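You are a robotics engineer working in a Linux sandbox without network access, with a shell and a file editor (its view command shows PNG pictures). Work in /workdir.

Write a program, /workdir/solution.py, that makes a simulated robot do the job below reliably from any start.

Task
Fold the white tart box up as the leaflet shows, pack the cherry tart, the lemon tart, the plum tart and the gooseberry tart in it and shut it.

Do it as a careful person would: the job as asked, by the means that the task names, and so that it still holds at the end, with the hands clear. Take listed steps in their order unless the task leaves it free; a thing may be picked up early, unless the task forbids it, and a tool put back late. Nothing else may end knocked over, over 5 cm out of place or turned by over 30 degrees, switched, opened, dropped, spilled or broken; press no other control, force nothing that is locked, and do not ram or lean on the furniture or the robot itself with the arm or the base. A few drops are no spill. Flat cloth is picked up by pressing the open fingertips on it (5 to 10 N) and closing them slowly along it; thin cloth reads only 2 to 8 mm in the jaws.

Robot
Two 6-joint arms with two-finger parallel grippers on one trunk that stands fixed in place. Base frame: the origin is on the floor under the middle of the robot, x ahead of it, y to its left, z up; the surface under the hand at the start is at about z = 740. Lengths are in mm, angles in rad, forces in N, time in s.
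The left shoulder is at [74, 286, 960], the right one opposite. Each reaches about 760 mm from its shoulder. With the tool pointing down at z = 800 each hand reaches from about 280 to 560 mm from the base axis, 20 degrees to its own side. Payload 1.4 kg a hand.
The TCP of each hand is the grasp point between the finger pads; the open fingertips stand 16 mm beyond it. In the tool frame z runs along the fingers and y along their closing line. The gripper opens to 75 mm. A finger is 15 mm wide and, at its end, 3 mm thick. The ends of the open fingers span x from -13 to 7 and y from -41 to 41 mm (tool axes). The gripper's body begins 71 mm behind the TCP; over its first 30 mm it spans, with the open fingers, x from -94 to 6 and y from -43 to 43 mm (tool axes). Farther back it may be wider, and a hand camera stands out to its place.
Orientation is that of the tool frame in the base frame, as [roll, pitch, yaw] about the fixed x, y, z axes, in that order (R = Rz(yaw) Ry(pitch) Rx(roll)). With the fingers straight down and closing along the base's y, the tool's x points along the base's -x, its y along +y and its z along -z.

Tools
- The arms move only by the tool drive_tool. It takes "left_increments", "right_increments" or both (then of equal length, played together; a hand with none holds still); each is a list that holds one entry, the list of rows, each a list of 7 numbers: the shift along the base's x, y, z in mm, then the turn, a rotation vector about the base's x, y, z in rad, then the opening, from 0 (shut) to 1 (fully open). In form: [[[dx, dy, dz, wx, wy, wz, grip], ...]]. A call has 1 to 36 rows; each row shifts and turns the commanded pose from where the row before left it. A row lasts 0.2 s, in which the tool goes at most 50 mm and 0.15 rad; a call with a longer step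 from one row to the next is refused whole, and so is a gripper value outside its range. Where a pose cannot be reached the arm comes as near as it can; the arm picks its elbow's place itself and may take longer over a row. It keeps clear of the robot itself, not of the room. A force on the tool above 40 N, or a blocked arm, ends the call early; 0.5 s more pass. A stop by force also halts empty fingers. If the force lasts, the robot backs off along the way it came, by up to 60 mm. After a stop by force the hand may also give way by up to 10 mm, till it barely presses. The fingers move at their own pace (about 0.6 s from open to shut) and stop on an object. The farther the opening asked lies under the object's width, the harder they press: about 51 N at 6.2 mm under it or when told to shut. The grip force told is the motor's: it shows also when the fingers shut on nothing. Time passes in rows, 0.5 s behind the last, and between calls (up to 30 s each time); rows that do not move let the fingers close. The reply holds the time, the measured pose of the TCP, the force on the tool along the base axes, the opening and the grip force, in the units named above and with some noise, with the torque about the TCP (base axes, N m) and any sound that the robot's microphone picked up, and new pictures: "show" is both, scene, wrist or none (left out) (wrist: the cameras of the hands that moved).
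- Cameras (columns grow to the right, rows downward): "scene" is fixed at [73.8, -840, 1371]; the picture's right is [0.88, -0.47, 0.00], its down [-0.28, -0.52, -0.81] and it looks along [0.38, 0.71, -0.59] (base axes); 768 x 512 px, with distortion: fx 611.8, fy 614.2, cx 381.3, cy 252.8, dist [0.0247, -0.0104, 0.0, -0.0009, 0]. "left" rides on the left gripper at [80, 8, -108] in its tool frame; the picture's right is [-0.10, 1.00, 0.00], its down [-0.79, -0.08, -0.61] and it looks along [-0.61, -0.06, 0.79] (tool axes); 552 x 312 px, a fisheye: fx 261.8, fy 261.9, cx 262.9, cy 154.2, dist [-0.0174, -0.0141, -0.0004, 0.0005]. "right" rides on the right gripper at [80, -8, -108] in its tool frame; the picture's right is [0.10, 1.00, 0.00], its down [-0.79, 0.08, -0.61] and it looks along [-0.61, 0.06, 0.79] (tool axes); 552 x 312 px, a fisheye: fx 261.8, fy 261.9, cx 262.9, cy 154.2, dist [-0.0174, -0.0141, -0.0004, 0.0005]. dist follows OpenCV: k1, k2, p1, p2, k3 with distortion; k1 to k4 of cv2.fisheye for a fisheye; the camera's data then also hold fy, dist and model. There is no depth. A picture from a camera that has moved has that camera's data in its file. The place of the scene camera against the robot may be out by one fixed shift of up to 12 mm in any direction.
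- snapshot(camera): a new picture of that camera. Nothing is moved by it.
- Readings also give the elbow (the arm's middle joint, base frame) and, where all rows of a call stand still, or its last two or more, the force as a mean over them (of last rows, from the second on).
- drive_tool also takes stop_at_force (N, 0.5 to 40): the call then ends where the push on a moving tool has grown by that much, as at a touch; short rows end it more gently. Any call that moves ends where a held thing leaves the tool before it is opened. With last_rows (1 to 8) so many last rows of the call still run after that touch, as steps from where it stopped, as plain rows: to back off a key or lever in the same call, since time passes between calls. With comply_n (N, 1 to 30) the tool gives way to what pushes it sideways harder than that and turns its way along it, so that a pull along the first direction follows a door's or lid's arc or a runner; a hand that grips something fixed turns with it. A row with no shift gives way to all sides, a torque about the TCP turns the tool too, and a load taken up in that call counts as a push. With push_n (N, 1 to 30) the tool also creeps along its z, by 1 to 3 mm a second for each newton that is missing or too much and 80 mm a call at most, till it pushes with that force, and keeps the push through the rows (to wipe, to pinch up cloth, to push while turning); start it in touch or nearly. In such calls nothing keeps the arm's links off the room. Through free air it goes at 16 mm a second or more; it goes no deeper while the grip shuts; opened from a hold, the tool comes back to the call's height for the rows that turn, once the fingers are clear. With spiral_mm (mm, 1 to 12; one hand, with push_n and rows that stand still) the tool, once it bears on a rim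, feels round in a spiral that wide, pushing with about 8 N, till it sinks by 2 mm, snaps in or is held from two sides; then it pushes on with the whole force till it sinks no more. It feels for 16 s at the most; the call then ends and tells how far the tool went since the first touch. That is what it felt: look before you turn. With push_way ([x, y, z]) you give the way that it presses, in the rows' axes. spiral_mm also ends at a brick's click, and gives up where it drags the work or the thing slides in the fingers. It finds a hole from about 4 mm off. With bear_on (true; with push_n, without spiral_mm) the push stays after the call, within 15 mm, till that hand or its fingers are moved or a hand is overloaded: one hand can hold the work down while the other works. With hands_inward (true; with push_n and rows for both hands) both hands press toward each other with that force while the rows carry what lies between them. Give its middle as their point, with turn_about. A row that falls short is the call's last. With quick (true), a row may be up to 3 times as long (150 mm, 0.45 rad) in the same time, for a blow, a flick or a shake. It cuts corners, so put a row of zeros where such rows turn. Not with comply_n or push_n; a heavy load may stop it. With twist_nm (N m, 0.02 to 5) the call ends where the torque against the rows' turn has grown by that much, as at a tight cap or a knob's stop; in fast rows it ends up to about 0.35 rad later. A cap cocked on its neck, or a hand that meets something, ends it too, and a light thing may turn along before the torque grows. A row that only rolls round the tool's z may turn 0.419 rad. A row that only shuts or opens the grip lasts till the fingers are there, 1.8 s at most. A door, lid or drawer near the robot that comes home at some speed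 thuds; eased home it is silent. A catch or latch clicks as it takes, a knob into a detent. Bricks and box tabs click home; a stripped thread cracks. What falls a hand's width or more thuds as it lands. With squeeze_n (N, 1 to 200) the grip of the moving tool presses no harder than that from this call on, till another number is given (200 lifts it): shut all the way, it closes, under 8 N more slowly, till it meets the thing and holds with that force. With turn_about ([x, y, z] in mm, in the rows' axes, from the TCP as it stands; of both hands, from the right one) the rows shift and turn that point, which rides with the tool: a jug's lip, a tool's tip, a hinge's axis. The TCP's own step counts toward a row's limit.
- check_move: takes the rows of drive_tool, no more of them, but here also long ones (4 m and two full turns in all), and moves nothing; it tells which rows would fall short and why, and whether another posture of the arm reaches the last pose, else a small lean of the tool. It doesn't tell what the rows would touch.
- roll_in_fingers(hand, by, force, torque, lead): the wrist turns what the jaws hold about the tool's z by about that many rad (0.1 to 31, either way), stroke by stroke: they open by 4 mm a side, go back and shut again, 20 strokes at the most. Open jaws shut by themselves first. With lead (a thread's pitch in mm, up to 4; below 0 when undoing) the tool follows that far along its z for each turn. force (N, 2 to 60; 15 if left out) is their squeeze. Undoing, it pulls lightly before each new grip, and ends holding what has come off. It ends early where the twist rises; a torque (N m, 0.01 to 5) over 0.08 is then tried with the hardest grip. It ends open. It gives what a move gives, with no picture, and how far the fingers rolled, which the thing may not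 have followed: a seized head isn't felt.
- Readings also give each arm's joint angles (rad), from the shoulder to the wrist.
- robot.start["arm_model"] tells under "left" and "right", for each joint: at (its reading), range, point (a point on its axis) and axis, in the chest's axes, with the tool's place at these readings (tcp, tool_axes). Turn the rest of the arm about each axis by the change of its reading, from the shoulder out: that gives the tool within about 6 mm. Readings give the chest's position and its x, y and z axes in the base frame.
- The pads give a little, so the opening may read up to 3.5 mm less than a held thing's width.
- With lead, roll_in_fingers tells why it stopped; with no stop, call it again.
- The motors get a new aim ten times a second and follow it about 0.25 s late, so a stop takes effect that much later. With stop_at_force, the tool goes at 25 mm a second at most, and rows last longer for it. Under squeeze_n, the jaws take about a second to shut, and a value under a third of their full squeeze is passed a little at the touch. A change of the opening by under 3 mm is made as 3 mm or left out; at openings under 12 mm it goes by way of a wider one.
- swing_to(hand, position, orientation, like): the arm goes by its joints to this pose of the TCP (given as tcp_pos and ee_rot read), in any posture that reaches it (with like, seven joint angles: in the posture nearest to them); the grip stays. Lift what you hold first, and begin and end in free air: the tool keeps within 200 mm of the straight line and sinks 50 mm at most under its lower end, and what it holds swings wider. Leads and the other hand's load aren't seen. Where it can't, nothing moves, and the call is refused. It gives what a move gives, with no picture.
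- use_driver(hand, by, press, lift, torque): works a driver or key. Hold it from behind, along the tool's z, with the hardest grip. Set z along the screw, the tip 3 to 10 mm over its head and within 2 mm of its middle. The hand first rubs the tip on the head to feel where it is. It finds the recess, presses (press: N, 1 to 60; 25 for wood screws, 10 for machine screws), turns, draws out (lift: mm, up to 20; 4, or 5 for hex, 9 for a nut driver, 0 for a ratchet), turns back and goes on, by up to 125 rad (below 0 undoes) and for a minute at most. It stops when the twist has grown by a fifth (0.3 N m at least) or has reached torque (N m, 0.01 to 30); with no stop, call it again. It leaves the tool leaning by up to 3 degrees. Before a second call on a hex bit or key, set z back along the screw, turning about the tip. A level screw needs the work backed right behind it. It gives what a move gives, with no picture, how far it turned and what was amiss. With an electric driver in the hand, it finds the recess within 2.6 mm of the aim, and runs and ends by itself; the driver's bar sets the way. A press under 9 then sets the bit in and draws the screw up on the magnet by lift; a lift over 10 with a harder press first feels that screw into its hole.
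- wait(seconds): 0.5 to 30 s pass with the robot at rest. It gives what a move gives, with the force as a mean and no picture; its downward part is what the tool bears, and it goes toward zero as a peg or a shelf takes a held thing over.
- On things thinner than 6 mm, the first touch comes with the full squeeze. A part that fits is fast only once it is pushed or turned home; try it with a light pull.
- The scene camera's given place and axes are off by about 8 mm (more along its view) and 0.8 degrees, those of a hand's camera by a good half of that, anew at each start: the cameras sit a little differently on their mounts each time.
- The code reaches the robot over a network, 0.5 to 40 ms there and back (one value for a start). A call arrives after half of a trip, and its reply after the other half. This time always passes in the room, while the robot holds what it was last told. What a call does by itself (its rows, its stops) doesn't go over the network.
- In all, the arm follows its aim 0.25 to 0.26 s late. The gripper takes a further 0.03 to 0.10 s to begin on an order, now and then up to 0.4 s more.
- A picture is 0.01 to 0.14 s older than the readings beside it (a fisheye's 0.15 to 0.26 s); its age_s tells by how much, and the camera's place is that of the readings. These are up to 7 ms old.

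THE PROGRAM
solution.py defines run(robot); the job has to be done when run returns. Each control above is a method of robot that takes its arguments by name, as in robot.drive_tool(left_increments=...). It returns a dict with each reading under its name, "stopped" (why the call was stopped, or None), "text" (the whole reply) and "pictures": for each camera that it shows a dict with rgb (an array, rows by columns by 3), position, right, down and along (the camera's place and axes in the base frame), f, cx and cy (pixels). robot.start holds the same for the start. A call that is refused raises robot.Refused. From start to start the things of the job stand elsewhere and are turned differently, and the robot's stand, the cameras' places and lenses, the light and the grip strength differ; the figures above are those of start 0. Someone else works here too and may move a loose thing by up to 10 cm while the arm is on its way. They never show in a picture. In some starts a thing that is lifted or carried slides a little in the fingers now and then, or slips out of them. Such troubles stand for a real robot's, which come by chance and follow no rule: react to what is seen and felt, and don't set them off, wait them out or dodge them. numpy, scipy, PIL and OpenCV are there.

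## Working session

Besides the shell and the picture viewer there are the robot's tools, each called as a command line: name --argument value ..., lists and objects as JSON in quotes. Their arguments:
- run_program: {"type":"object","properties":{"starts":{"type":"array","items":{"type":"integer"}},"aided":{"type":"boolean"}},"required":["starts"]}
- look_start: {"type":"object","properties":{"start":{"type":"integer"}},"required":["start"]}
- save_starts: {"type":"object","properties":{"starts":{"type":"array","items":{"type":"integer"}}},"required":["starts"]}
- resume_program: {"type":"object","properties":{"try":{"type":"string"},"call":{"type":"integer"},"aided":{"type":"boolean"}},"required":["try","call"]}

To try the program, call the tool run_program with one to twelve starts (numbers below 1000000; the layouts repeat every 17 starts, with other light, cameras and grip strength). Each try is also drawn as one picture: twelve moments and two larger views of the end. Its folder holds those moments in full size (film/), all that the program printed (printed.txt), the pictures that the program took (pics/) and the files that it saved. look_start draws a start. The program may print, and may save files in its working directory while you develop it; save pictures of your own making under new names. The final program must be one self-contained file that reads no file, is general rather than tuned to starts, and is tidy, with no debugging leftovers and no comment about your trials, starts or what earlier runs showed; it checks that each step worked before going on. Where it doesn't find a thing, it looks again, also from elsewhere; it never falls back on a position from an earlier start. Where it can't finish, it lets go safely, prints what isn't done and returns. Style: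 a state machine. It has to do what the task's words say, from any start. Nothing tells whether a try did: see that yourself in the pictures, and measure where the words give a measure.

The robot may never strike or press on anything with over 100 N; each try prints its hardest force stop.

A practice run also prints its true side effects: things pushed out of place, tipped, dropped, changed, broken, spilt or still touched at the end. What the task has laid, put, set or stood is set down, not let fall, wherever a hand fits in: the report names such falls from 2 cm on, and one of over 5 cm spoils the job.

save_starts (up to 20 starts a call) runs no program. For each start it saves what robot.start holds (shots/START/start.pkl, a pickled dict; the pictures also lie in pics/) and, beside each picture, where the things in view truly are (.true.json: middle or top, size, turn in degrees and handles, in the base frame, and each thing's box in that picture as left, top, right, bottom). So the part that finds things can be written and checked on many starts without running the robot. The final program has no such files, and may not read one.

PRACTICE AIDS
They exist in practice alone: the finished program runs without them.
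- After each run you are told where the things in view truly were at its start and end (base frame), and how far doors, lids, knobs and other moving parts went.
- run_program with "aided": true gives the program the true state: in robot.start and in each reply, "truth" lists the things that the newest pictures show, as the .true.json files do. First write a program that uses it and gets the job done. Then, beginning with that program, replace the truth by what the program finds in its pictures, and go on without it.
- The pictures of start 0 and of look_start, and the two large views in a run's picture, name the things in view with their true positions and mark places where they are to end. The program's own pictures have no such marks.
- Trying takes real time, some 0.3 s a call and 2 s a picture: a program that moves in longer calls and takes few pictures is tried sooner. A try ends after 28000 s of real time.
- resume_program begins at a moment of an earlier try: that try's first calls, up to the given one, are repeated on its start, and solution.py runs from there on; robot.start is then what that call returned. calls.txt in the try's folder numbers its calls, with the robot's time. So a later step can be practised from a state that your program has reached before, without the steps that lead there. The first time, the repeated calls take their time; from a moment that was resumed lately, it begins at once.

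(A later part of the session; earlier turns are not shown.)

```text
truly, at the start (base frame, mm): white tart box middle [403.0, -16.0, 741.0], turned -144.0 degrees; cherry tart middle [388.0, 229.0, 750.0], turned 53.0 degrees; white tart box inside top [404.0, -17.0, 743.0], turned -144.0 degrees; lemon tart middle [663.0, 286.0, 750.0], turned -63.0 degrees; plum tart middle [396.0, -387.0, 750.0], turned 173.0 degrees; gooseberry tart middle [533.0, -503.0, 750.0], turned -99.0 degrees; white tart box right front ear middle [250.0, 12.0, 741.0], turned to -0.0 degrees (shut 90.0, open 0.0); white tart box wall top middle [320.0, 98.0, 741.0], turned to -0.0 degrees (shut 90.0, open 0.0); white tart box front wall middle [337.0, 75.0, 741.0], turned to -0.0 degrees (shut 90.0, open 0.0); white tart box inner wall middle [303.0, 121.0, 741.0], turned to -0.0 degrees (shut 90.0, open 0.0); white tart box right side middle [316.0, -79.0, 741.0], turned to -0.0 degrees (shut 90.0, open 0.0); white tart box left front ear middle [423.0, 138.0, 741.0], turned to -0.0 degrees (shut 90.0, open 0.0); white tart box right back ear middle [382.0, -169.0, 741.0], turned to 0.0 degrees (shut 90.0, open 0.0); white tart box left side middle [489.0, 47.0, 741.0], turned to -0.0 degrees (shut 90.0, open 0.0); white tart box right lid wing middle [456.0, -253.0, 741.0], turned to 0.0 degrees (shut 90.0, open 0.0); white tart box back wall middle [469.0, -107.0, 741.0], turned to -0.0 degrees (shut 90.0, open 0.0)
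truly, at the end (base frame, mm): white tart box middle [394.0, 8.0, 741.0], turned -175.0 degrees; white tart box wall top middle [387.0, 91.0, 793.0], turned to 88.1 degrees (shut 90.0, open 0.0); white tart box front wall middle [387.0, 95.0, 767.0], turned to 89.4 degrees (shut 90.0, open 0.0); white tart box lid flap middle [388.0, 83.0, 774.0], turned to 87.9 degrees (shut 90.0, open 0.0); white tart box right back ear middle [347.0, -79.0, 767.0], turned to 89.4 degrees (shut 90.0, open 0.0); white tart box back wall middle [401.0, -79.0, 767.0], turned to 87.4 degrees (shut 90.0, open 0.0); white tart box lid middle [395.0, 1.0, 794.0], turned to 91.6 degrees (shut 90.0, open 0.0); white tart box right lid wing middle [317.0, -2.0, 774.0], turned to 87.8 degrees (shut 90.0, open 0.0); white tart box right side middle [312.0, 2.0, 767.0], turned to 89.2 degrees (shut 90.0, open 0.0)
truly, parts that move: white tart box right front ear turns from 90 (shut) to 0 (open) degrees: -0 at the start, -0.9 to 151.7 on the way, 89.6 at the end; white tart box wall top turns from 90 (shut) to 0 (open) degrees: -0 at the start, -0.1 to 90 on the way, 88.1 at the end; white tart box front wall turns from 90 (shut) to 0 (open) degrees: -0 at the start, -0.3 to 91 on the way, 89.4 at the end; white tart box inner wall turns from 90 (shut) to 0 (open) degrees: -0 at the start, -0 to 134.9 on the way, 91.1 at the end; white tart box right side turns from 90 (shut) to 0 (open) degrees: -0 at the start, -0 to 134.7 on the way, 89.2 at the end; white tart box left front ear turns from 90 (shut) to 0 (open) degrees: -0 at the start, -3.1 to 151.1 on the way, 89.6 at the end; white tart box right back ear turns from 90 (shut) to 0 (open) degrees: 0 at the start, -0.8 to 151.2 on the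 way, 89.4 at the end; white tart box left side turns from 90 (shut) to 0 (open) degrees: -0 at the start, -0.1 to 136 on the way, 89.2 at the end
The box is folded, packed and shut.

start 257: the program ran to its end; ended at 1860 s after 916 calls; force stops 0; side effects: none; picture: runs/129_start257/film.png
truly, at the start (base frame, mm): white tart box middle [396.0, 153.0, 741.0], turned -174.0 degrees; cherry tart middle [506.0, 485.0, 750.0], turned 120.0 degrees; white tart box inside top [396.0, 152.0, 743.0], turned -174.0 degrees; lemon tart middle [518.0, 394.0, 750.0], turned -88.0 degrees; plum tart middle [449.0, -249.0, 750.0], turned -151.0 degrees; gooseberry tart middle [342.0, -296.0, 750.0], turned -133.0 degrees; white tart box right front ear middle [278.0, 255.0, 741.0], turned to -0.0 degrees (shut 90.0, open 0.0); white tart box right back ear middle [301.0, 31.0, 741.0], turned to 0.0 degrees (shut 90.0, open 0.0); white tart box right lid wing middle [322.0, -78.0, 741.0], turned to 0.0 degrees (shut 90.0, open 0.0); white tart box front wall middle [384.0, 265.0, 741.0], turned to -0.0 degrees (shut 90.0, open 0.0); white tart box wall top middle [381.0, 294.0, 741.0], turned to -0.0 degrees (shut 90.0, open 0.0); white tart box inner wall middle [379.0, 322.0, 741.0], turned to -0.0 degrees (shut 90.0, open 0.0); white tart box right side middle [289.0, 143.0, 741.0], turned to -0.0 degrees (shut 90.0, open 0.0); white tart box back wall middle [407.0, 42.0, 741.0], turned to -0.0 degrees (shut 90.0, open 0.0); white tart box lid middle [418.0, -65.0, 741.0], turned to 0.0 degrees (shut 90.0, open 0.0); white tart box left front ear middle [491.0, 276.0, 741.0], turned to -0.0 degrees (shut 90.0, open 0.0)
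truly, at the end (base frame, mm): white tart box middle [389.0, 7.0, 741.0], turned -174.0 degrees; white tart box wall top middle [381.0, 90.0, 793.0], turned to 88.6 degrees (shut 90.0, open 0.0); white tart box front wall middle [380.0, 93.0, 767.0], turned to 89.4 degrees (shut 90.0, open 0.0); white tart box right back ear middle [344.0, -82.0, 767.0], turned to 89.5 degrees (shut 90.0, open 0.0); white tart box inner wall middle [381.0, 86.0, 768.0], turned to 90.6 degrees (shut 90.0, open 0.0); white tart box lid flap middle [382.0, 81.0, 771.0], turned to 87.2 degrees (shut 90.0, open 0.0); white tart box back wall middle [398.0, -81.0, 767.0], turned to 87.5 degrees (shut 90.0, open 0.0); white tart box right lid wing middle [312.0, -5.0, 773.0], turned to 87.9 degrees (shut 90.0, open 0.0)
truly, parts that move: white tart box right front ear turns from 90 (shut) to 0 (open) degrees: -0 at the start, -1 to 151.4 on the way, 89.6 at the end; white tart box right back ear turns from 90 (shut) to 0 (open) degrees: 0 at the start, -1 to 151.7 on the way, 89.5 at the end; white tart box right lid wing turns from 90 (shut) to 0 (open) degrees: 0 at the start, 0 to 159.9 on the way, 87.9 at the end; white tart box front wall turns from 90 (shut) to 0 (open) degrees: -0 at the start, -2.5 to 90.6 on the way, 89.4 at the end; white tart box wall top turns from 90 (shut) to 0 (open) degrees: -0 at the start, -1 to 90.4 on the way, 88.6 at the end; white tart box inner wall turns from 90 (shut) to 0 (open) degrees: -0 at the start, -0 to 142.6 on the way, 90.6 at the end; white tart box right side turns from 90 (shut) to 0 (open) degrees: -0 at the start, -0 to 134.7 on the way, 89.3 at the end; white tart box back wall turns from 90 (shut) to 0 (open) degrees: -0 at the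 start, -0.3 to 90.5 on the way, 87.5 at the end
The box is folded, packed and shut.

start 265: the program ran to its end; ended at 2132 s after 1008 calls; force stops 0; side effects: none; picture: runs/129_start265/film.png
truly, at the start (base frame, mm): white tart box middle [470.0, -90.0, 741.0], turned -160.0 degrees; cherry tart middle [412.0, 238.0, 750.0], turned 17.0 degrees; white tart box inside top [470.0, -92.0, 743.0], turned -160.0 degrees; lemon tart middle [570.0, 330.0, 750.0], turned -44.0 degrees; plum tart middle [409.0, -449.0, 750.0], turned -56.0 degrees; gooseberry tart middle [722.0, -441.0, 750.0], turned -77.0 degrees; white tart box right side middle [369.0, -127.0, 741.0], turned to 0.0 degrees (shut 90.0, open 0.0); white tart box right front ear middle [331.0, -21.0, 741.0], turned to -0.0 degrees (shut 90.0, open 0.0); white tart box right back ear middle [407.0, -232.0, 741.0], turned to 0.0 degrees (shut 90.0, open 0.0); white tart box inner wall middle [412.0, 69.0, 741.0], turned to -0.0 degrees (shut 90.0, open 0.0); white tart box wall top middle [422.0, 43.0, 741.0], turned to -0.0 degrees (shut 90.0, open 0.0); white tart box front wall middle [431.0, 16.0, 741.0], turned to -0.0 degrees (shut 90.0, open 0.0); white tart box back wall middle [508.0, -196.0, 741.0], turned to -0.0 degrees (shut 90.0, open 0.0); white tart box right lid wing middle [454.0, -332.0, 741.0], turned to 0.0 degrees (shut 90.0, open 0.0); white tart box left front ear middle [532.0, 52.0, 741.0], turned to -0.0 degrees (shut 90.0, open 0.0); white tart box lid middle [544.0, -296.0, 741.0], turned to 0.0 degrees (shut 90.0, open 0.0)
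truly, at the end (base frame, mm): white tart box middle [423.0, -9.0, 741.0], turned -179.0 degrees; white tart box wall top middle [422.0, 74.0, 793.0], turned to 88.0 degrees (shut 90.0, open 0.0); white tart box front wall middle [422.0, 78.0, 767.0], turned to 89.4 degrees (shut 90.0, open 0.0); white tart box right back ear middle [371.0, -93.0, 767.0], turned to 89.5 degrees (shut 90.0, open 0.0); white tart box inner wall middle [422.0, 71.0, 768.0], turned to 91.2 degrees (shut 90.0, open 0.0); white tart box lid flap middle [422.0, 66.0, 771.0], turned to 87.1 degrees (shut 90.0, open 0.0); white tart box back wall middle [424.0, -97.0, 767.0], turned to 87.5 degrees (shut 90.0, open 0.0); white tart box right side middle [341.0, -10.0, 767.0], turned to 89.3 degrees (shut 90.0, open 0.0); white tart box right lid wing middle [345.0, -14.0, 772.0], turned to 87.9 degrees (shut 90.0, open 0.0)
truly, parts that move: white tart box right side turns from 90 (shut) to 0 (open) degrees: 0 at the start, 0 to 134.3 on the way, 89.3 at the end; white tart box right front ear turns from 90 (shut) to 0 (open) degrees: -0 at the start, -0.3 to 151.4 on the way, 89.6 at the end; white tart box right back ear turns from 90 (shut) to 0 (open) degrees: 0 at the start, -0.4 to 151.4 on the way, 89.5 at the end; white tart box inner wall turns from 90 (shut) to 0 (open) degrees: -0 at the start, -0 to 116.1 on the way, 91.2 at the end; white tart box wall top turns from 90 (shut) to 0 (open) degrees: -0 at the start, -0.1 to 118.6 on the way, 88 at the end; white tart box front wall turns from 90 (shut) to 0 (open) degrees: -0 at the start, -0 to 91.4 on the way, 89.4 at the end; white tart box back wall turns from 90 (shut) to 0 (open) degrees: -0 at the start, -1.4 to 90.5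 on the way, 87.5 at the end; white tart box right lid wing turns from 90 (shut) to 0 (open) degrees: 0 at the start, 0 to 148.7 on the way, 87.9 at the end
The box is folded, packed and shut.

start 266: the program ran to its end; ended at 2006 s after 925 calls; force stops 0; side effects: none; picture: runs/129_start266/film.png
truly, at the start (base frame, mm): white tart box middle [456.0, 37.0, 741.0], turned -177.0 degrees; cherry tart middle [392.0, 442.0, 750.0], turned 79.0 degrees; white tart box inside top [456.0, 35.0, 743.0], turned -177.0 degrees; lemon tart middle [623.0, 300.0, 750.0], turned -90.0 degrees; plum tart middle [535.0, -404.0, 750.0], turned -133.0 degrees; gooseberry tart middle [393.0, -406.0, 750.0], turned 123.0 degrees; white tart box lid flap middle [474.0, -284.0, 741.0], turned to 0.0 degrees (shut 90.0, open 0.0); white tart box right lid wing middle [372.0, -191.0, 741.0], turned to 0.0 degrees (shut 90.0, open 0.0); white tart box inner wall middle [447.0, 206.0, 741.0], turned to -0.0 degrees (shut 90.0, open 0.0); white tart box wall top middle [449.0, 178.0, 741.0], turned to -0.0 degrees (shut 90.0, open 0.0); white tart box right front ear middle [343.0, 143.0, 741.0], turned to -0.0 degrees (shut 90.0, open 0.0); white tart box lid middle [468.0, -182.0, 741.0], turned to 0.0 degrees (shut 90.0, open 0.0)
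truly, at the end (base frame, mm): white tart box middle [410.0, 9.0, 741.0], turned 179.0 degrees; white tart box wall top middle [412.0, 93.0, 793.0], turned to 87.4 degrees (shut 90.0, open 0.0); white tart box front wall middle [412.0, 96.0, 767.0], turned to 89.4 degrees (shut 90.0, open 0.0); white tart box inner wall middle [412.0, 89.0, 768.0], turned to 91.8 degrees (shut 90.0, open 0.0); white tart box lid flap middle [411.0, 84.0, 774.0], turned to 87.8 degrees (shut 90.0, open 0.0); white tart box right back ear middle [355.0, -73.0, 767.0], turned to 89.4 degrees (shut 90.0, open 0.0); white tart box back wall middle [408.0, -79.0, 767.0], turned to 87.5 degrees (shut 90.0, open 0.0); white tart box right side middle [328.0, 11.0, 767.0], turned to 89.2 degrees (shut 90.0, open 0.0); white tart box right lid wing middle [332.0, 7.0, 774.0], turned to 87.8 degrees (shut 90.0, open 0.0); white tart box lid middle [410.0, 2.0, 794.0], turned to 91.7 degrees (shut 90.0, open 0.0)
truly, parts that move: white tart box lid flap turns from 90 (shut) to 0 (open) degrees: 0 at the start, 0 to 113.3 on the way, 87.8 at the end; white tart box right lid wing turns from 90 (shut) to 0 (open) degrees: 0 at the start, 0 to 148 on the way, 87.8 at the end; white tart box inner wall turns from 90 (shut) to 0 (open) degrees: -0 at the start, -0 to 131.5 on the way, 91.8 at the end; white tart box wall top turns from 90 (shut) to 0 (open) degrees: -0 at the start, -0.8 to 89.2 on the way, 87.4 at the end; white tart box right front ear turns from 90 (shut) to 0 (open) degrees: -0 at the start, -0 to 151.8 on the way, 89.6 at the end; white tart box lid turns from 90 (shut) to 0 (open) degrees: 0 at the start, -8 to 91.7 on the way, 91.7 at the end; white tart box front wall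 turns from 90 (shut) to 0 (open) degrees: -0 at the start, -1.7 to 90.6 on the way, 89.4 at the end; white tart box right back ear turns from 90 (shut) to 0 (open) degrees: 0 at the start, -0.6 to 150.9 on the way, 89.4 at the end
The box is folded, packed and shut.

start 282: the program ran to its end; ended at 2109 s after 1027 calls; force stops 0; side effects: none; picture: runs/129_start282/film.png
truly, at the start (base frame, mm): white tart box middle [470.0, -90.0, 741.0], turned -160.0 degrees; cherry tart middle [412.0, 238.0, 750.0], turned 17.0 degrees; white tart box inside top [470.0, -92.0, 743.0], turned -160.0 degrees; lemon tart middle [570.0, 330.0, 750.0], turned -44.0 degrees; plum tart middle [409.0, -449.0, 750.0], turned -56.0 degrees; gooseberry tart middle [722.0, -441.0, 750.0], turned -77.0 degrees; white tart box right side middle [369.0, -127.0, 741.0], turned to 0.0 degrees (shut 90.0, open 0.0); white tart box right back ear middle [407.0, -232.0, 741.0], turned to 0.0 degrees (shut 90.0, open 0.0); white tart box right front ear middle [331.0, -21.0, 741.0], turned to -0.0 degrees (shut 90.0, open 0.0); white tart box inner wall middle [412.0, 69.0, 741.0], turned to -0.0 degrees (shut 90.0, open 0.0); white tart box wall top middle [422.0, 43.0, 741.0], turned to -0.0 degrees (shut 90.0, open 0.0); white tart box back wall middle [508.0, -196.0, 741.0], turned to -0.0 degrees (shut 90.0, open 0.0); white tart box front wall middle [431.0, 16.0, 741.0], turned to -0.0 degrees (shut 90.0, open 0.0); white tart box right lid wing middle [454.0, -332.0, 741.0], turned to 0.0 degrees (shut 90.0, open 0.0); white tart box lid middle [544.0, -296.0, 741.0], turned to 0.0 degrees (shut 90.0, open 0.0); white tart box left front ear middle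 [532.0, 52.0, 741.0], turned to -0.0 degrees (shut 90.0, open 0.0)
truly, at the end (base frame, mm): white tart box middle [429.0, -17.0, 741.0], turned -179.0 degrees; white tart box wall top middle [427.0, 67.0, 793.0], turned to 83.7 degrees (shut 90.0, open 0.0); white tart box front wall middle [427.0, 70.0, 767.0], turned to 89.5 degrees (shut 90.0, open 0.0); white tart box back wall middle [431.0, -105.0, 767.0], turned to 87.6 degrees (shut 90.0, open 0.0); white tart box inner wall middle [427.0, 63.0, 768.0], turned to 95.5 degrees (shut 90.0, open 0.0); white tart box lid flap middle [428.0, 58.0, 770.0], turned to 86.9 degrees (shut 90.0, open 0.0); white tart box right lid wing middle [352.0, -23.0, 772.0], turned to 87.9 degrees (shut 90.0, open 0.0); white tart box right side middle [348.0, -19.0, 767.0], turned to 89.3 degrees (shut 90.0, open 0.0); white tart box lid middle [429.0, -24.0, 792.0], turned to 92.8 degrees (shut 90.0, open 0.0)
truly, parts that move: white tart box right side turns from 90 (shut) to 0 (open) degrees: 0 at the start, 0 to 135.8 on the way, 89.3 at the end; white tart box right back ear turns from 90 (shut) to 0 (open) degrees: 0 at the start, -2.7 to 151.3 on the way, 89.6 at the end; white tart box right front ear turns from 90 (shut) to 0 (open) degrees: -0 at the start, -2.7 to 151.5 on the way, 89.6 at the end; white tart box inner wall turns from 90 (shut) to 0 (open) degrees: -0 at the start, -2.2 to 108.8 on the way, 95.5 at the end; white tart box wall top turns from 90 (shut) to 0 (open) degrees: -0 at the start, -0.1 to 116.9 on the way, 83.7 at the end; white tart box back wall turns from 90 (shut) to 0 (open) degrees: -0 at the start, -0.7 to 90.5 on the way, 87.6 at the end; white tart box front wall turns from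 90 (shut) to 0 (open) degrees: -0 at the start, -0.1 to 89.9 on the way, 89.5 at the end; white tart box right lid wing turns from 90 (shut) to 0 (open) degrees: 0 at the start, 0 to 153.9 on the way, 87.9 at the end
The box is folded, packed and shut.

start 283: the program ran to its end; ended at 2130 s after 986 calls; force stops 0; side effects: none; picture: runs/129_start283/film.png
truly, at the start (base frame, mm): white tart box middle [456.0, 37.0, 741.0], turned -177.0 degrees; cherry tart middle [392.0, 442.0, 750.0], turned 79.0 degrees; white tart box inside top [456.0, 35.0, 743.0], turned -177.0 degrees; lemon tart middle [623.0, 300.0, 750.0], turned -90.0 degrees; plum tart middle [535.0, -404.0, 750.0], turned -133.0 degrees; gooseberry tart middle [393.0, -406.0, 750.0], turned 123.0 degrees; white tart box right lid wing middle [372.0, -191.0, 741.0], turned to 0.0 degrees (shut 90.0, open 0.0); white tart box right back ear middle [355.0, -81.0, 741.0], turned to 0.0 degrees (shut 90.0, open 0.0); white tart box right front ear middle [343.0, 143.0, 741.0], turned to -0.0 degrees (shut 90.0, open 0.0); white tart box lid middle [468.0, -182.0, 741.0], turned to 0.0 degrees (shut 90.0, open 0.0); white tart box back wall middle [462.0, -75.0, 741.0], turned to -0.0 degrees (shut 90.0, open 0.0); white tart box lid flap middle [474.0, -284.0, 741.0], turned to 0.0 degrees (shut 90.0, open 0.0); white tart box right side middle [349.0, 31.0, 741.0], turned to 0.0 degrees (shut 90.0, open 0.0); white tart box front wall middle [450.0, 149.0, 741.0], turned to -0.0 degrees (shut 90.0, open 0.0); white tart box wall top middle [449.0, 178.0, 741.0], turned to -0.0 degrees (shut 90.0, open 0.0); white tart box inner wall middle [447.0, 206.0, 741.0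], turned to -0.0 degrees (shut 90.0, open 0.0)
truly, at the end (base frame, mm): white tart box middle [402.0, 9.0, 741.0], turned 175.0 degrees; white tart box wall top middle [409.0, 92.0, 793.0], turned to 83.3 degrees (shut 90.0, open 0.0); white tart box front wall middle [410.0, 96.0, 767.0], turned to 89.5 degrees (shut 90.0, open 0.0); white tart box inner wall middle [409.0, 89.0, 768.0], turned to 95.8 degrees (shut 90.0, open 0.0); white tart box lid flap middle [409.0, 84.0, 770.0], turned to 86.9 degrees (shut 90.0, open 0.0); white tart box right back ear middle [342.0, -69.0, 767.0], turned to 89.5 degrees (shut 90.0, open 0.0); white tart box back wall middle [394.0, -78.0, 767.0], turned to 87.5 degrees (shut 90.0, open 0.0); white tart box right side middle [321.0, 16.0, 767.0], turned to 89.3 degrees (shut 90.0, open 0.0); white tart box right lid wing middle [324.0, 12.0, 772.0], turned to 87.9 degrees (shut 90.0, open 0.0); white tart box lid middle [401.0, 2.0, 792.0], turned to 92.8 degrees (shut 90.0, open 0.0)
truly, parts that move: white tart box right lid wing turns from 90 (shut) to 0 (open) degrees: 0 at the start, 0 to 154.4 on the way, 87.9 at the end; white tart box right back ear turns from 90 (shut) to 0 (open) degrees: 0 at the start, -0.9 to 151 on the way, 89.5 at the end; white tart box right front ear turns from 90 (shut) to 0 (open) degrees: -0 at the start, -0.8 to 151.7 on the way, 89.6 at the end; white tart box lid turns from 90 (shut) to 0 (open) degrees: 0 at the start, -5.9 to 92.8 on the way, 92.8 at the end; white tart box back wall turns from 90 (shut) to 0 (open) degrees: -0 at the start, -2.3 to 90.5 on the way, 87.5 at the end; white tart box lid flap turns from 90 (shut) to 0 (open) degrees: 0 at the start, 0 to 110.9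 on the way, 86.9 at the end; white tart box right side turns from 90 (shut) to 0 (open) degrees: 0 at the start, 0 to 134.6 on the way, 89.3 at the end; white tart box front wall turns from 90 (shut) to 0 (open) degrees: -0 at the start, -1.6 to 91.4 on the way, 89.5 at the end
The box is folded, packed and shut.
```

```bash
cd /workdir/w; export OMP_NUM_THREADS=1 OPENBLAS_NUM_THREADS=1; python lg.py 129 2>&1 | grep -v "head pan" | cut -c1-260 | head -90; python x63.py 129 | cut -c1-220 | head -30
```

```text
129_start250 find MOVE*3 S1*4 MOVE FS*6 NS*3 ear*4 in*5 fr lock FW*6 NW*4 fl*5 ba lid REFIND lid pack*4 shut*3 minq 0.52
   [FS] #215 >> row 23 (right hand): the arm was blocked 
   [fr] #457 l q0.75/0.75/0.75 d(-9 -0 -0.3) fr=28/27 ri=-1/6 in=65/58!
   [lock] #464 r q0.70 d(-8 +1 -0.2) ri=-1/6 in=65/58!
   [lock] #473 l q0.71 d(-5 -1 -0.2) ri=-1/6 in=65/57! NS=92/91
   [lock] #504 l q0.87 d(-8 -2 +0.1) fr=89/89 ri=89/81! in=91/99! NFE=90/88 FS=89/89
   [FW] #511 r q0.83 d(-7 -3 -0.1) in=91/99!
   ... 38 more
    [('C', '(39 -46 z12)'), ('L', '(36 24 z12)'), ('P', '(-30 29 z12)'), ('G', '(-37 -41 z12)')]
    The box is folded, packed and shut.
129_start251 find S1*4 FS*2 MOVE*2 NS*5 ear*4 in*4 fr lock FW*4 NW*4 fl*4 ba lid pack TARTS pack*4 shut*4 minq 0.55
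   [S1] #68 >> row 13 (left hand): the force on the tool passed its limit at 40 N (the readings are from after the stop)
   [S1] #78 >> row 24 (left hand): the held thing left the tool
   [lock] #379 l q0.65 d(+2 -9 -0.2) ri=-1/6 in=64/57! NS=91/92
   [FW] #435 >> row 22 (right hand): the arm was blocked 
   [ba] #524 l q0.83 d(+6 -6 -0.9) ri=87/80! in=92/98
   [ba] #534 r q0.55 d(+5 -6 -0.8) ri=87/80! in=92/98
   ... 4 more
    [('C', '(-35 31 z12)'), ('L', '(33 29 z12)'), ('P', '(-33 -40 z12)'), ('G', '(35 -42 z12)')]
    The box is folded, packed and shut.
129_start252 find S1*5 MOVE*2 FS*5 NS*2 ear*4 in*4 fr REFIND fr lock*2 FW*4 NW*5 fl*4 ba lid pack*2 TARTS pack*3 shut*3 minq 0.55
   [in] #322 l q0.75 d(-4 -4 -0.6) ri=11/2! in=8/15! FS=82/83
   [in] #331 l q0.75 d(-4 -4 -1.0) ri=22/3! in=10/28!
   [in] #342 l q0.75 d(-4 -4 -0.7) ri=60/8! in=12/65!
   [fr] #349 r q0.82 d(-2 -3 -0.3) fr=0/3 in=12/63!
   [fr] #359 l FAIL0.46 d(-2 -3 -0.3) ri=60/9! in=12/63!
   [fr] #359 l FAIL0.45 d(+9 -13 -0.3) ri=60/9! in=12/63!
   ... 39 more
    [('C', '(-34 -36 z12)'), ('L', '(-36 28 z12)'), ('P', '(31 22 z12)'), ('G', '(30 -33 z12)')]
    The box is folded, packed and shut.
129_start253 find S1*5 MOVE FS NS*5 ear*4 in*5 fr lock FW*5 NW*4 fl*4 ba lid pack TARTS pack*4 shut*3 minq 0.53
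   [S1] #71 >> row 13 (left hand): the arm was blocked 
   [fr] #334 l q0.72/0.74/0.73 d(-1 -8 -1.5) fr=28/26 ri=-1/6 in=67/60!
   [lock] #341 r q0.68 d(-0 -7 -1.5) ri=-1/6 in=67/59!
   [lock] #351 l q0.75 d(-3 -9 -1.6) ri=-1/6 in=67/59! NS=91/92
   [FW] #401 >> row 19 (right hand): the arm was blocked 
   [FW] #415 >> row 13 (right hand): the held thing left the tool
   ... 7 more
    [('C', '(34 30 z12)'), ('L', '(-34 -37 z12)'), ('P', '(-33 23 z12)'), ('G', '(35 -39 z12)')]
    The box is folded, packed and shut.
129_start254 find S1*5 MOVE*2 FS*6 NS*3 ear*4 in*5 fr lock FW*5 NW*6 fl*5 ba lid pack*4 shut*3 minq 0.57
   [lock] #459 >> row 4 (left hand): the held thing left the tool
   [FW] #496 >> row 19 (right hand): the arm was blocked 
   [FW] #510 >> row 22 (right hand): the arm was blocked 
   [lid] #670 >>  the left forearm leant on something, up to 5 N
   [lid] #672 >>  the left forearm leant on something, up to 6 N
   [shut] #882 r q0.89/0.32/0.89 d(+2 -12 -2.0) ba=87/88 li=86/86 fl=91/78!
    [('C', '(31 26 z12)'), ('L', '(-33 -38 z12)'), ('P', '(38 -39 z12)'), ('G', '(-27 23 z12)')]
    The box is folded, packed and shut.
129_start255 find S1*4 MOVE FS*6 NS*2 ear*4 in*6 MOVE REFIND fr lock FW*6 NW*5 fl*4 ba lid pack*4 shut*3 minq 0.55
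   [MOVE] #354 l FAIL0.33 d(-5 +11 +2.0)
   [MOVE] #354 l FAIL0.33 d(-5 +11 +2.0)
   [MOVE] UPSET in look < carry_carton < move_carton < advance
   [FW] #477 >> row 13 (right hand): the held thing left the tool
   [FW] #495 r q0.69 d(-5 +9 +2.0) FW=90/82!
   [shut] #868 l q0.91/0.91/0.91 d(-2 +11 +1.3) in=93/100! fl=87/96!
    [('C', '(-33 -40 z12)'), ('L', '(36 28 z12)'), ('P', '(33 -36 z12)'), ('G', '(-36 25 z12)')]
    The box is folded, packed and shut.
129_start256 find S1*4 MOVE*2 FS*6 NS*2 ear*4 in*5 fr lock FW*5 NW*4 fl*4 ba lid pack*4 shut*3 minq 0.55
   [S1] #66 >> row 13 (left hand): the held thing left the tool
   [lock] #427 >> row 2 (left hand): the held thing left the tool
   [lock] #439 l q0.84 d(-5 +5 +0.9) fr=89/89 ri=88/81! in=91/99! FS=89/89
   [FW] #456 r q0.85 d(-6 +4 +0.7) FW=6/14!
   [FW] #463 >> row 15 (right hand): the arm was blocked 
   [FW] #492 r q0.76 d(-3 +2 +0.7) FW=94/87!
   ... 19 more
    [('C', '(-32 -37 z12)'), ('L', '(30 -35 z12)'), ('P', '(36 27 z12)'), ('G', '(-28 23 z12)')]
    The box is folded, packed and shut.
129_start257 find S1*4 MOVE*3 FS*4 NS ear*4 in*4 fr REFIND fr lock FW*5 NW*5 fl*5 ba lid pack*5 shut*3 minq 0.51
   [S1] #69 >> row 13 (left hand): the held thing left the tool
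   [fr] #368 l FAIL0.37 d(+3 +1 -1.1) ri=1/6
   [fr] #368 l FAIL0.37 d(+3 +1 +2.9) ri=1/6
   [fr] UPSET in look < lift < raise_front < advance
   [lock] #458 l q0.90 d(+3 -2 -0.7) fr=89/88 ri=89/81! in=90/99! NS=89/90 FS=89/89
   [FW] #482 >> row 13 (right hand): the arm was blocked 
   ... 23 more
    [('C', '(-33 23 z12)'), ('L', '(32 -36 z12)'), ('P', '(-34 -39 z12)'), ('G', '(34 24 z12)')]
    The box is folded, packed and shut.
129_start265 find S1*6 MOVE FS*5 NS*2 ear*4 in*5 fr REFIND fr lock*2 FW*5 NW MOVE NW*4 fl*4 ba lid pack*6 shut*3 minq 0.51
   [FS] #132 >> row 18 (right hand): the arm was blocked 
   [FS] #148 >> row 13 (right hand): the arm was blocked 
   [FS] #160 >> row 23 (right hand): the arm was blocked
   [in] #314 l q0.79 d(-21 +12 +1.2) ri=12/1! in=6/15!
   [in] #325 l q0.67 d(-18 +12 +2.4) ri=16/3! in=7/19! FS=71/79!
   [in] #336 l q0.68 d(-19 +13 +2.1) ri=30/5! in=9/34! NS=78/78 FS=68/78! FFE=94/90
   ... 39 more
    [('C', '(33 26 z12)'), ('L', '(-32 23 z12)'), ('P', '(-33 -40 z12)'), ('G', '(34 -35 z12)')]
    The box is folded, packed and shut.
129_start266 find S1*4 MOVE FS*6 MOVE NS*3 ear*4 in*4 MOVE REFIND in*2 fr lock FW*5 NW*5 fl*5 ba lid pack*4 shut*3 minq 0.55
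   [FS] #112 >> row 18 (left hand): the arm was blocked 
```

```bash
cd /workdir/w; export OMP_NUM_THREADS=1 OPENBLAS_NUM_THREADS=1; python lg.py 129s266 129s282 129s283 2>&1 | grep -v "head pan" | cut -c1-200 | head -40; python x56.py 129 | cut -c1-200 | head -70
```

```text
129_start266 find S1*4 MOVE FS*6 MOVE NS*3 ear*4 in*4 MOVE REFIND in*2 fr lock FW*5 NW*5 fl*5 ba lid pack*4 shut*3 minq 0.55
   [FS] #112 >> row 18 (left hand): the arm was blocked 
   [FS] #126 >> row 13 (left hand): the arm was blocked 
   [FS] #142 >> row 14 (left hand): the arm was blocked 
   [FS] #156 >> row 20 (left hand): the arm was blocked
   [MOVE] #377 l FAIL0.44 d(+7 +6 +1.0)
   [MOVE] #377 l FAIL0.44 d(+7 -4 +1.0)
   ... 21 more
    [('C', '(-34 28 z12)'), ('L', '(-37 -40 z12)'), ('P', '(36 -39 z12)'), ('G', '(30 24 z12)')]
    The box is folded, packed and shut.
129_start282 find S1*5 MOVE FS*5 MOVE FS*2 NS*2 ear*4 in*5 fr lock FW*6 NW*5 fl*5 ba lid REFIND lid pack*7 REFIND pack shut*3 minq 0.53
   [FS] #132 >> row 18 (right hand): the arm was blocked 
   [FS] #146 >> row 18 (right hand): the arm was blocked 
   [FS] #160 >> row 13 (right hand): the arm was blocked
   [FS] #174 >> row 23 (right hand): the arm was blocked 
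   [in] #350 l q0.80 d(-15 +11 +1.4) ri=15/2! in=-1/9!
   [in] #361 l q0.73 d(-16 +10 +2.1) ri=21/2! in=-0/18!
   ... 19 more
    [('C', '(36 31 z12)'), ('L', '(-32 25 z12)'), ('P', '(-36 -42 z12)'), ('G', '(36 -36 z12)')]
    The box is folded, packed and shut.
129_start283 find S1*4 MOVE FS*5 MOVE FS*2 MOVE FS*2 NS*4 ear*4 in*5 MOVE fr lock FW*5 NW*5 fl*4 ba REFIND ba lid pack*4 shut*3 minq 0.51
   [FS] #108 >> row 18 (left hand): the arm was blocked 
   [FS] #122 >> row 18 (left hand): the arm was blocked 
   [FS] #136 >> row 13 (left hand): the arm was blocked 
   [FS] #148 >> row 23 (left hand): the arm was blocked
   [FS] #188 >> row 18 (left hand): the arm was blocked 
   [ear] #372 l q0.77 d(+9 +6 +0.7) ri=0/-8!
   ... 11 more
    [('C', '(33 27 z12)'), ('L', '(-32 -35 z12)'), ('P', '(-36 25 z12)'), ('G', '(33 -42 z12)')]
    The box is folded, packed and shut.
129s250 65 r plu  [0 w47.5 g1.4 dz-8 t0]
129s250 98 r goo  [0 w47.5 g2.3 dz-13 t0]
129s250 728 l lem  [0 w46.2 g2.6 dz-15 t0]
129s250 761 r plu  [0 w46.3 g2.5 dz-9 t0]
129s250 804 r goo  [0 w47.5 g2.8 dz-9 t0]
129s250 841 l che  [0 w47.5 g2.3 dz-11 t0] [3 w47.5 g2.4 dz-17 t1]
129s251 115 r goo  [0 w47.5 g1.4 dz-7 t0]
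129s251 607 r goo  [0 w47.5 g2.5 dz-11 t0]
129s251 641 l che  [0 w47.5 g2.0 dz-12 t0]
129s251 678 r plu  [0 w47.6 g2.3 dz-12 t0]
129s251 717 l lem  [0 w46.1 g3.2 dz-11 t0]
129s252 107 r plu  [0 w46.2 g2.2 dz-9 t0]
129s252 711 r goo  [0 w46.5 g2.6 dz-10 t0]
129s252 778 l lem  [0 w46.2 g2.5 dz-10 t0]
129s252 812 l che  [0 w47.4 g1.6 dz-10 t0]
129s252 848 r plu  [0 w47.4 g1.2 dz-11 t0]
129s253 614 r plu  [0 w46.2 g2.8 dz-10 t0] [4 w46.2 g1.9 dz-16 t1]
129s253 654 l che  [0 w47.4 g1.2 dz-11 t0]
129s253 689 l lem  [0 w47.4 g1.8 dz-13 t0]
129s253 728 r goo  [0 w47.4 g1.8 dz-11 t0]
129s254 112 r plu  [0 w46.6 g2.1 dz-12 t0]
129s254 698 r goo  [0 w46.3 g2.2 dz-16 t0]
129s254 736 l che  [0 w47.5 g1.7 dz-7 t0]
129s254 773 r plu  [0 w47.3 g2.7 dz-12 t0]
129s254 811 l lem  [0 w47.0 g1.3 dz-11 t0]
129s255 655 r goo  [0 w45.9 g3.0 dz-9 t0] [3 w45.9 g3.9 dz-10 t3]
129s255 693 l lem  [0 w47.4 g1.9 dz-12 t0] [3 w47.4 g2.1 dz-15 t1]
129s255 726 r plu  [0 w46.5 g3.5 dz-8 t0]
129s255 765 l che  [0 w46.2 g2.9 dz-8 t0] [3 w46.2 g2.5 dz-16 t3]
129s256 97 l che  [0 w47.5 g2.0 dz-10 t0]
129s256 623 l lem  [0 w47.5 g2.5 dz-13 t0]
129s256 660 r goo  [0 w46.6 g2.5 dz-9 t0]
129s256 699 l che  [0 w47.6 g2.2 dz-10 t0] [14 w47.6 g2.3 dz-14 t1]
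129s256 737 r plu  [0 w46.3 g2.9 dz-10 t0] [4 w46.3 g3.4 dz-13 t2]
129s257 103 r plu  [0 w47.5 g2.5 dz-13 t0]
129s257 136 r goo  [0 w46.1 g3.8 dz-10 t0] [3 w46.1 g4.0 dz-10 t0] [6 w46.1 g3.8 dz-10 t0] [7 w46.1 g3.9 dz-10 t0] [8 w46.1 g3.7 dz-11 t1] [10 w46.1 g3.8 dz-10 t1] [12 w46.1 g4.5 dz-10 t1] [14 w46.1 g
129s257 672 l che  [0 w46.6 g3.0 dz-12 t1]
129s257 717 l lem  [0 w46.3 g2.9 dz-7 t0]
129s257 755 r plu  [0 w47.5 g2.7 dz-11 t0] [8 w47.5 g2.2 dz-15 t1]
129s257 798 r goo  [0 w47.3 g2.3 dz-11 t0] [9 w47.3 g2.4 dz-15 t1]
129s265 732 r goo  [0 w47.4 g2.0 dz-9 t0]
129s265 763 r goo  [0 w46.5 g1.9 dz-9 t0]
129s265 780 r goo  [0 w46.2 g2.0 dz-10 t0]
129s265 819 l lem  [0 w47.4 g1.3 dz-26 t0] [6 w47.4 g1.6 dz-22 t2]
129s265 857 r plu  [0 w43.7 g3.4 dz-11 t0] [2 w43.7 g4.1 dz-11 t0] [3 w43.7 g4.2 dz-14 t16] [8 w43.7 g4.0 dz-12 t1] [11 w43.7 g3.8 dz-13 t1] [12 w43.7 g3.7 dz-12 t1] [15 w43.7 g3.7 dz-13 t1]
129s265 895 l che  [0 w47.4 g1.1 dz-13 t0] [3 w47.4 g1.7 dz-18 t1]
129s266 691 l lem  [0 w46.1 g2.7 dz-7 t0]
129s266 730 r plu  [0 w46.9 g1.9 dz-9 t0]
129s266 769 l che  [0 w42.9 g4.6 dz-13 t0] [1 w42.9 g4.1 dz-13 t0] [2 w42.9 g4.5 dz-12 t0] [3 w42.9 g4.5 dz-13 t1] [4 w42.9 g4.0 dz-13 t1] [6 w42.9 g4.8 dz-13 t1] [7 w42.9 g4.6 dz-13 t1] [8 w42.9 g4.7
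129s266 807 r goo  [0 w47.3 g1.8 dz-8 t0]
129s282 703 r goo  [0 w47.5 g1.8 dz-9 t0]
129s282 748 r goo  [0 w47.2 g1.7 dz-12 t0]
129s282 784 l lem  [0 w45.5 g2.7 dz-23 t0] [9 w45.6 g3.5 dz-19 t2]
129s282 829 r plu  [0 w47.5 g2.5 dz-12 t0]
129s282 868 l che  [0 w46.3 g2.1 dz-14 t0] [3 w46.3 g2.7 dz-19 t2]
129s282 912 l che  [0 w48.4 g1.5 dz-17 t0]
129s283 755 l lem  [0 w47.4 g2.5 dz-7 t0] [9 w47.4 g2.5 dz-11 t2]
129s283 791 r plu  [0 w46.2 g2.8 dz-6 t0]
129s283 829 l che  [0 w45.9 g3.4 dz-12 t0]
129s283 868 r goo  [0 w47.4 g2.2 dz-12 t0]
```

```bash
cd /workdir/w; cat src/a_arm.py; cat src/c_move.py
```

```text
"""Folds the white tart box, packs the four tarts in it and shuts it.

Lengths are in mm, forces in N, joint angles in rad; tool and fold angles are in degrees.
"""
import contextlib
import copy
import functools
import itertools
from collections import Counter, namedtuple

import cv2
import numpy as np
from scipy.spatial.distance import cdist
from scipy.spatial.transform import Rotation

X, Y, Z = np.eye(3)
TABLE = 740.0
HANDS = ('left', 'right')


class Trouble(Exception):
    """The job cannot go on."""


class Upset(Exception):
    """Things are not as the step in hand took them to be."""


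# ---------------------------------------------------------------- geometry

def vec(*v):
    return np.array(v, float)


def unit(v):
    return v / (np.linalg.norm(v, axis=-1, keepdims=True) + 1e-12)


def sin(deg):
    return np.sin(np.radians(deg))


def cos(deg):
    return np.cos(np.radians(deg))


def rot(w):
    return cv2.Rodrigues(np.array(w, float))[0]


def turn(axis, deg):
    return rot(axis * np.radians(deg))


def rotvec(R):
    return Rotation.from_matrix(R).as_rotvec()


def ori(yaw=0, pitch=0, roll=0):
    """Tool axes: fingers down and camera toward -x at zero; pitch leans the hand to the camera's side."""
    return turn(Z, yaw) @ turn(X, roll) @ turn(Y, 180 - pitch)


def other(hand):
    return HANDS[hand == 'left']


# ---------------------------------------------------------------- the arms

JOINTS = [0, 1, 3, 4, 5, 6]
SERVO = vec(80, 80, 80, 10, 10, 10) * 1000
FLEX = vec(0.05, 0.05, 0.12, 0.07, 0.07, 0.1) / SERVO
FRICTION = vec(3.5, 12, 7.5, 6.5, 7.5, 5.5) / 1000
LEVER = vec(1.5, 2, 1.5, 1, 1, 0.5)
SHOULDER, UPPER, FORE, WRIST, ELBOW_SET = 20.0, 264.0, 252.24, 74.0, 0.2402
WRIST_IN_TOOL = vec(-44.05, 0, -166.3)
OPEN, AJAR = 75.0, 30.0
TIP = vec(0, 0, 16)
PALM = vec(-94, 0, -62)

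# Spheres that wrap a hand and forearm: link, centre, radius, and the way they ride with the fingers.
HULL = np.array(
    [(0, x, s * y, z, r, s * ride) for s in (-1, 1) for x, y, z, r, ride in (
        (-3, 2, 10, 7, 1), (-7, 6, -18, 11, 1), (-5, 14, -46, 12, 1), (-35, 8, -42, 12, 1),
        (-90, 25, -62, 7, -1), (2, 33, -76, 6, 1), (-50, 44, -86, 8, 0), (-92, 33, -82, 9, 0))]
    + [(0, -44, 0, -100, 28, 0), (0, -43, 0, -159, 32, 0), (0, 88, 0, -124, 15, 0), (0, 40, 0, -125, 9, 0),
       (1, 72, 0, 0, 32, 0), (1, 13, 0, 4, 31, 0), (2, 0, 8, 8, 48, 0), (2, 0, 70, 50, 31, 0),
       (3, 0, 9, -14, 49, 0), (3, 0, 0, -95, 32, 0), (3, 0, 0, -170, 30, 0)])
HULL_LINK, HULL_RADIUS = HULL[:, 0].astype(int), HULL[:, 4]

Way = namedtuple('Way', 'at R opening force point', defaults=(np.zeros(3), TIP))
Way.__doc__ = 'The tool with axes R, its own spot `point` at `at`, exerting `force` there.'


class Arm:
    """One arm: its kinematics, what is known of its errors, and what it was last told."""

    def __init__(self, name, start):
        self.name = name
        self.side = 1 if name == 'left' else -1
        self.root = vec(60, 300 * self.side, 960)
        self.limits = np.array(start['arm_model'][name]['range'])[JOINTS]
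        self.errors = np.zeros(18)
        self.holding = None
        self.read(start)
        self.let_go()

    def read(self, reply):
        self.q = np.array(reply[self.name + '_joint angles'])[JOINTS]
        self.tcp = np.array(reply[self.name + '_tcp_pos'])
        self.axes = Rotation.from_euler('xyz', reply[self.name + '_ee_rot']).as_matrix()
        self.opening, self.grip = reply[self.name + '_opening'], reply[self.name + '_grip_force']
        self.borne = reply[self.name + '_force'][2]

    def let_go(self):
        """Takes the present readings as the command, as the robot does after a stop."""
        self.command = self.tcp, self.axes
        self.aim = self.q.copy()
        self.lead = np.zeros(6)
        self.torque = np.zeros(6)
        self.force = np.zeros(3)
        self.asked = min(self.opening, OPEN)

    @property
    def offset(self):
        return self.errors[:6] + self.errors[6:12]

    def true_joints(self):
        return self.q + self.offset - FLEX * self.torque

    def told(self, q, torque):
        """The joint angles to ask for, so that the joints stand at q under these torques."""
        return q - self.offset + (FLEX + 1 / SERVO) * torque

    def forward(self, q):
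        """The TCP, the tool's axes, and a point on and the direction of each joint's axis."""
        s = self.side
        out = vec(np.cos(q[0]), -s * np.sin(q[0]), 0)
        across = vec(-out[1], out[0], 0)
        link = lambda a: np.sin(a) * out + np.cos(a) * Z
        shoulder = self.root + SHOULDER * out
        elbow = shoulder + UPPER * link(q[1])
        cuff = elbow + FORE * link(q[1] + q[2] - ELBOW_SET)
        lean = q[1] + q[2] + q[3]
        wrist = cuff + WRIST * link(lean)
        n = link(lean + np.pi / 2)
        z = np.sin(q[4]) * link(lean) - s * np.cos(q[4]) * across
        m = np.cos(q[4]) * s * link(lean) + np.sin(q[4]) * across
        c6, s6 = np.cos(q[5]), s * np.sin(q[5])
        R = np.array([c6 * n - s6 * m, s6 * n + c6 * m, z]).T
        return (wrist - R @ WRIST_IN_TOOL, R, np.array([self.root, shoulder, elbow, cuff, wrist, wrist]),
                np.array([-s * Z, across, across, across, -s * n, -s * z]))

    def inverse(self, tcp, R):
        """The joint angles for a pose, and the reach that is left over."""
        s = self.side
        w = tcp + R @ WRIST_IN_TOOL - self.root
        a = np.arctan2(w[1], w[0])
        out, across, z = vec(np.cos(a), np.sin(a), 0), vec(-np.sin(a), np.cos(a), 0), R[:, 2]
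        lean = np.arctan2(z @ out, z[2]) % (2 * np.pi)
        n = np.cos(lean) * out - np.sin(lean) * Z
        r, h = w @ out - SHOULDER - WRIST * np.sin(lean), w[2] - WRIST * np.cos(lean)
        d = np.hypot(r, h)
        bend = np.arccos(np.clip((d * d - UPPER ** 2 - FORE ** 2) / (2 * UPPER * FORE), -1, 1))
        up = np.arctan2(r, h) - np.arctan2(FORE * np.sin(bend), UPPER + FORE * np.cos(bend))
        q = vec(-s * a, up, bend + ELBOW_SET, lean - up - bend - ELBOW_SET,
                np.arccos(np.clip(-s * z @ across, -1, 1)), s * np.arctan2(n @ R[:, 1], n @ R[:, 0]))
        return q, UPPER + FORE - d

    def solve(self, way):
        """True joint angles and joint torques for a way point, and how far it is from being out of reach.

        A nearly stretched arm follows its orders badly, and one that is told far beyond what it touches stops.
        """
        q, spare = self.inverse(way.at - way.R @ way.point, way.R)
        torque = np.zeros(6)
        if np.any(way.force):
            _, _, points, axes = self.forward(q)
            torque = np.cross(axes, way.at - points) @ way.force
        told = self.told(q, torque)
        low, high = np.minimum(told, q - self.offset + 0.03), np.maximum(told, q - self.offset - 0.03)
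        room = min(*200 * (low - self.limits[:, 0]), *200 * (self.limits[:, 1] - high), 60 * (low[2] - ELBOW_SET - 0.2))
        return q, torque, min(room + min(spare, 0), 100 * (0.52 - np.linalg.norm(torque / SERVO * LEVER)))

    def links(self, q):
        """Origins and axes of the tool, the wrist, the cuff and the forearm."""
        tcp, R, points, axes = self.forward(q)
        pairs = ((self.side * axes[4], R[:, 2]), (axes[3], unit(points[4] - points[3])),
                 (axes[3], unit(points[3] - points[2])))
        return points[[0, 4, 3, 3]] + np.outer([1, 0, 0, 0], tcp - points[0]), \
            np.array([R] + [np.array([x, np.cross(z, x), z]).T for x, z in pairs])

    def hull(self, q, opening):
        origins, frames = self.links(q)
        centres = HULL[:, 1:4] + np.outer(HULL[:, 5], Y) * opening / 2
        return origins[HULL_LINK] + np.einsum('nij,nj->ni', frames[HULL_LINK], centres)

    def here(self, point=TIP):
        """The way point that the arm is holding."""
        tcp, R = self.forward(self.aim + self.offset)[:2]
        return Way(tcp + R @ point, R, self.asked, self.force, point)

    def shortfall(self, way):
        """How far the tool is from a way point, and the further force that would take it there."""
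        tcp, R, points, axes = self.forward(self.true_joints())
        miss = way.at - tcp - R @ way.point
        J = np.cross(axes, way.at - points)
        return miss, np.linalg.solve(J.T @ (J * (FLEX + 1 / SERVO)[:, None]), miss)

    def row(self, way):
        """The drive row that takes the arm on to a way point, with friction and give allowed for."""
        q, self.torque, _ = self.solve(way)
        aim = q - self.offset
        self.lead = np.clip(self.lead + 8 * (aim - self.aim), -FRICTION, FRICTION)
        self.aim, self.force, self.asked = aim, way.force, 0 if self.holding else way.opening
        tcp, R = self.forward(self.told(q, self.torque) + self.lead)[:2]
        row = [*(tcp - self.command[0]), *rotvec(R @ self.command[1].T), np.clip(self.asked / OPEN, 0, 1)]
        self.command = tcp, R
        return np.array(row)

    def correct(self):
        """Makes up for what the joints fell short of their aim in free air; gives the miss at the fingertips."""
        miss = self.aim - self.q
        wrong = np.abs(miss) > 0.0015
        overshot = np.where(miss * self.lead < 0, 0.4 * miss.clip(-0.008, 0.008), 0)
        self.command = self.forward(self.aim + self.lead - (miss - overshot) * wrong)[:2]
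        self.lead = np.where(wrong, np.sign(miss) * FRICTION, self.lead)
        (a, A), (b, B) = self.forward(self.aim)[:2], self.forward(self.q)[:2]
        return np.linalg.norm(a - b + (A - B) @ TIP)


# ---------------------------------------------------------------- moving

def between(a, b, step, twist):
    """How many rows it takes from one way point to the next."""
    return max(1, int(np.ceil(max(
        np.linalg.norm(b.at - a.at) / step, np.linalg.norm(rotvec(b.R @ a.R.T)) / twist,
        np.linalg.norm(b.force - a.force) / 2.5))))


def blend(a, b, share):
    return Way(a.at + (b.at - a.at) * share, rot(rotvec(b.R @ a.R.T) * share) @ a.R, b.opening,
               a.force + (b.force - a.force) * share, b.point)


def by_point(way, point):
    """The same way point, told by another spot of the tool."""
    return way._replace(at=way.at + way.R @ (point - way.point), point=point)


class Rig:
    """The robot's two arms and cameras."""

    def __init__(self, robot):
        self.robot = robot
        self.arms = {h: Arm(h, robot.start) for h in HANDS}
        self.box = Tracker(self.arms, robot.start)
        self.table = Table(self.box)
        self.clicks = 0
        self.slipped = False

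    def take(self, reply):
        for arm in self.arms.values():
            arm.read(reply)
        self.clicks += str(reply.get('heard')).count('click')
        return reply

    def drive(self, ways, **options):
        """Drives one row to each way point; tells whether all were played."""
        rows = {h: [] for h in ways}
        for i in range(max(len(w) for w in ways.values())):
            steps = {h: self.arms[h].row(w[min(i, len(w) - 1)]) for h, w in ways.items()}
            parts = 1 + int(max(max(np.linalg.norm(s[:3]) / 49, np.linalg.norm(s[3:6]) / 0.148) for s in steps.values()))
            for h, step in steps.items():
                rows[h] += [np.r_[step[:6] / parts, step[6]].tolist()] * parts
        for first in range(0, len(rows[h]), 36):
            calls = {h + '_increments': [rows[h][first:first + 36]] for h in ways}
            reply = self.take(self.robot.drive_tool(**calls, show='none', **options))
            if reply['stopped'] or 'out of reach' in reply['text']:
                self.halt(ways, reply['stopped'])
                return False
        return True

    def halt(self, moving, reason):
        """A stop leaves both hands slack, so one that was pressing takes that up again."""
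        pressing = {h: [arm.here()] for h, arm in self.arms.items() if reason and h not in moving and arm.force.any()}
        for h in HANDS if reason else moving:
            self.arms[h].let_go()
        if pressing:
            self.follow(pressing)
        self.slipped = 'left the tool' in str(reason)

    def follow(self, paths, step=30.0, twist=0.11, **options):
        """Takes the hands along straight lines through their way points, in step with each other."""
        rows = {h: [] for h in paths}
        now = {h: self.arms[h].here() for h in paths}
        for i in range(max(len(p) for p in paths.values())):
            goals = {h: p[min(i, len(p) - 1)] for h, p in paths.items()}
            now = {h: by_point(now[h], goals[h].point) for h in paths}
            count = max(between(now[h], goals[h], step, twist) for h in paths)
            for h in paths:
                rows[h] += [blend(now[h], goals[h], (k + 1) / count) for k in range(count)]
            now = goals
        return self.drive(rows, **options)

    def insist(self, paths, **options):
        """Follows way points, and does so again if it was only the card slipping in the jaws that stopped it."""
        for _ in range(3):
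            if self.follow(paths, **options):
                return True
            if not self.slipped:
                break
        return False

    def push_along(self, hand, ways, most, **options):
        """Follows way points against a load, pushing harder, up to `most`, wherever the tool falls short."""
        extra = np.zeros(3)
        for way in ways:
            for _ in range(3):
                force = way.force + extra
                force *= min(1, most / (np.linalg.norm(force) + 1e-6))
                if not self.insist({hand: [way._replace(force=force)]}, step=8, **options):
                    return False
                miss, wanting = self.arms[hand].shortfall(way)
                extra = force - way.force + 0.7 * wanting * min(1, 5 / np.linalg.norm(wanting))
                if np.linalg.norm(miss) < 5:
                    break
        return True

    def swing(self, goals):
        """Takes the hands to their goals by even turns of the joints."""
        ends = {h: (self.arms[h].aim + self.arms[h].offset, self.arms[h].solve(g)[0]) for h, g in goals.items()}
        pace = vec(0.06, 0.06, 0.07, 0.09, 0.11, 0.11)
        count = 1 + int(max(np.linalg.norm((b - a) / pace) for a, b in ends.values()))
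        return self.drive({h: [Way(*self.arms[h].forward(q)[:2], goals[h].opening, point=np.zeros(3))
                               for q in np.linspace(a, b, count + 1)[1:]] for h, (a, b) in ends.items()})

    def view(self, hand):
        view = View(self.robot.snapshot(camera=hand)['pictures'][hand], self.box.screens(hand, self.table.in_slots().values()))
        self.box.forget_play(hand)
        self.box.see_fingers(hand, view)
        return view

    def settle(self, goals):
        """Brings hands that are in free air right to their way points."""
        self.follow({h: [goal] for h, goal in goals.items()})
        for _ in range(3):
            if max([self.arms[h].correct() for h in goals]) < 1.0:
                break
            self.drive({h: [goal] for h, goal in goals.items()})
```

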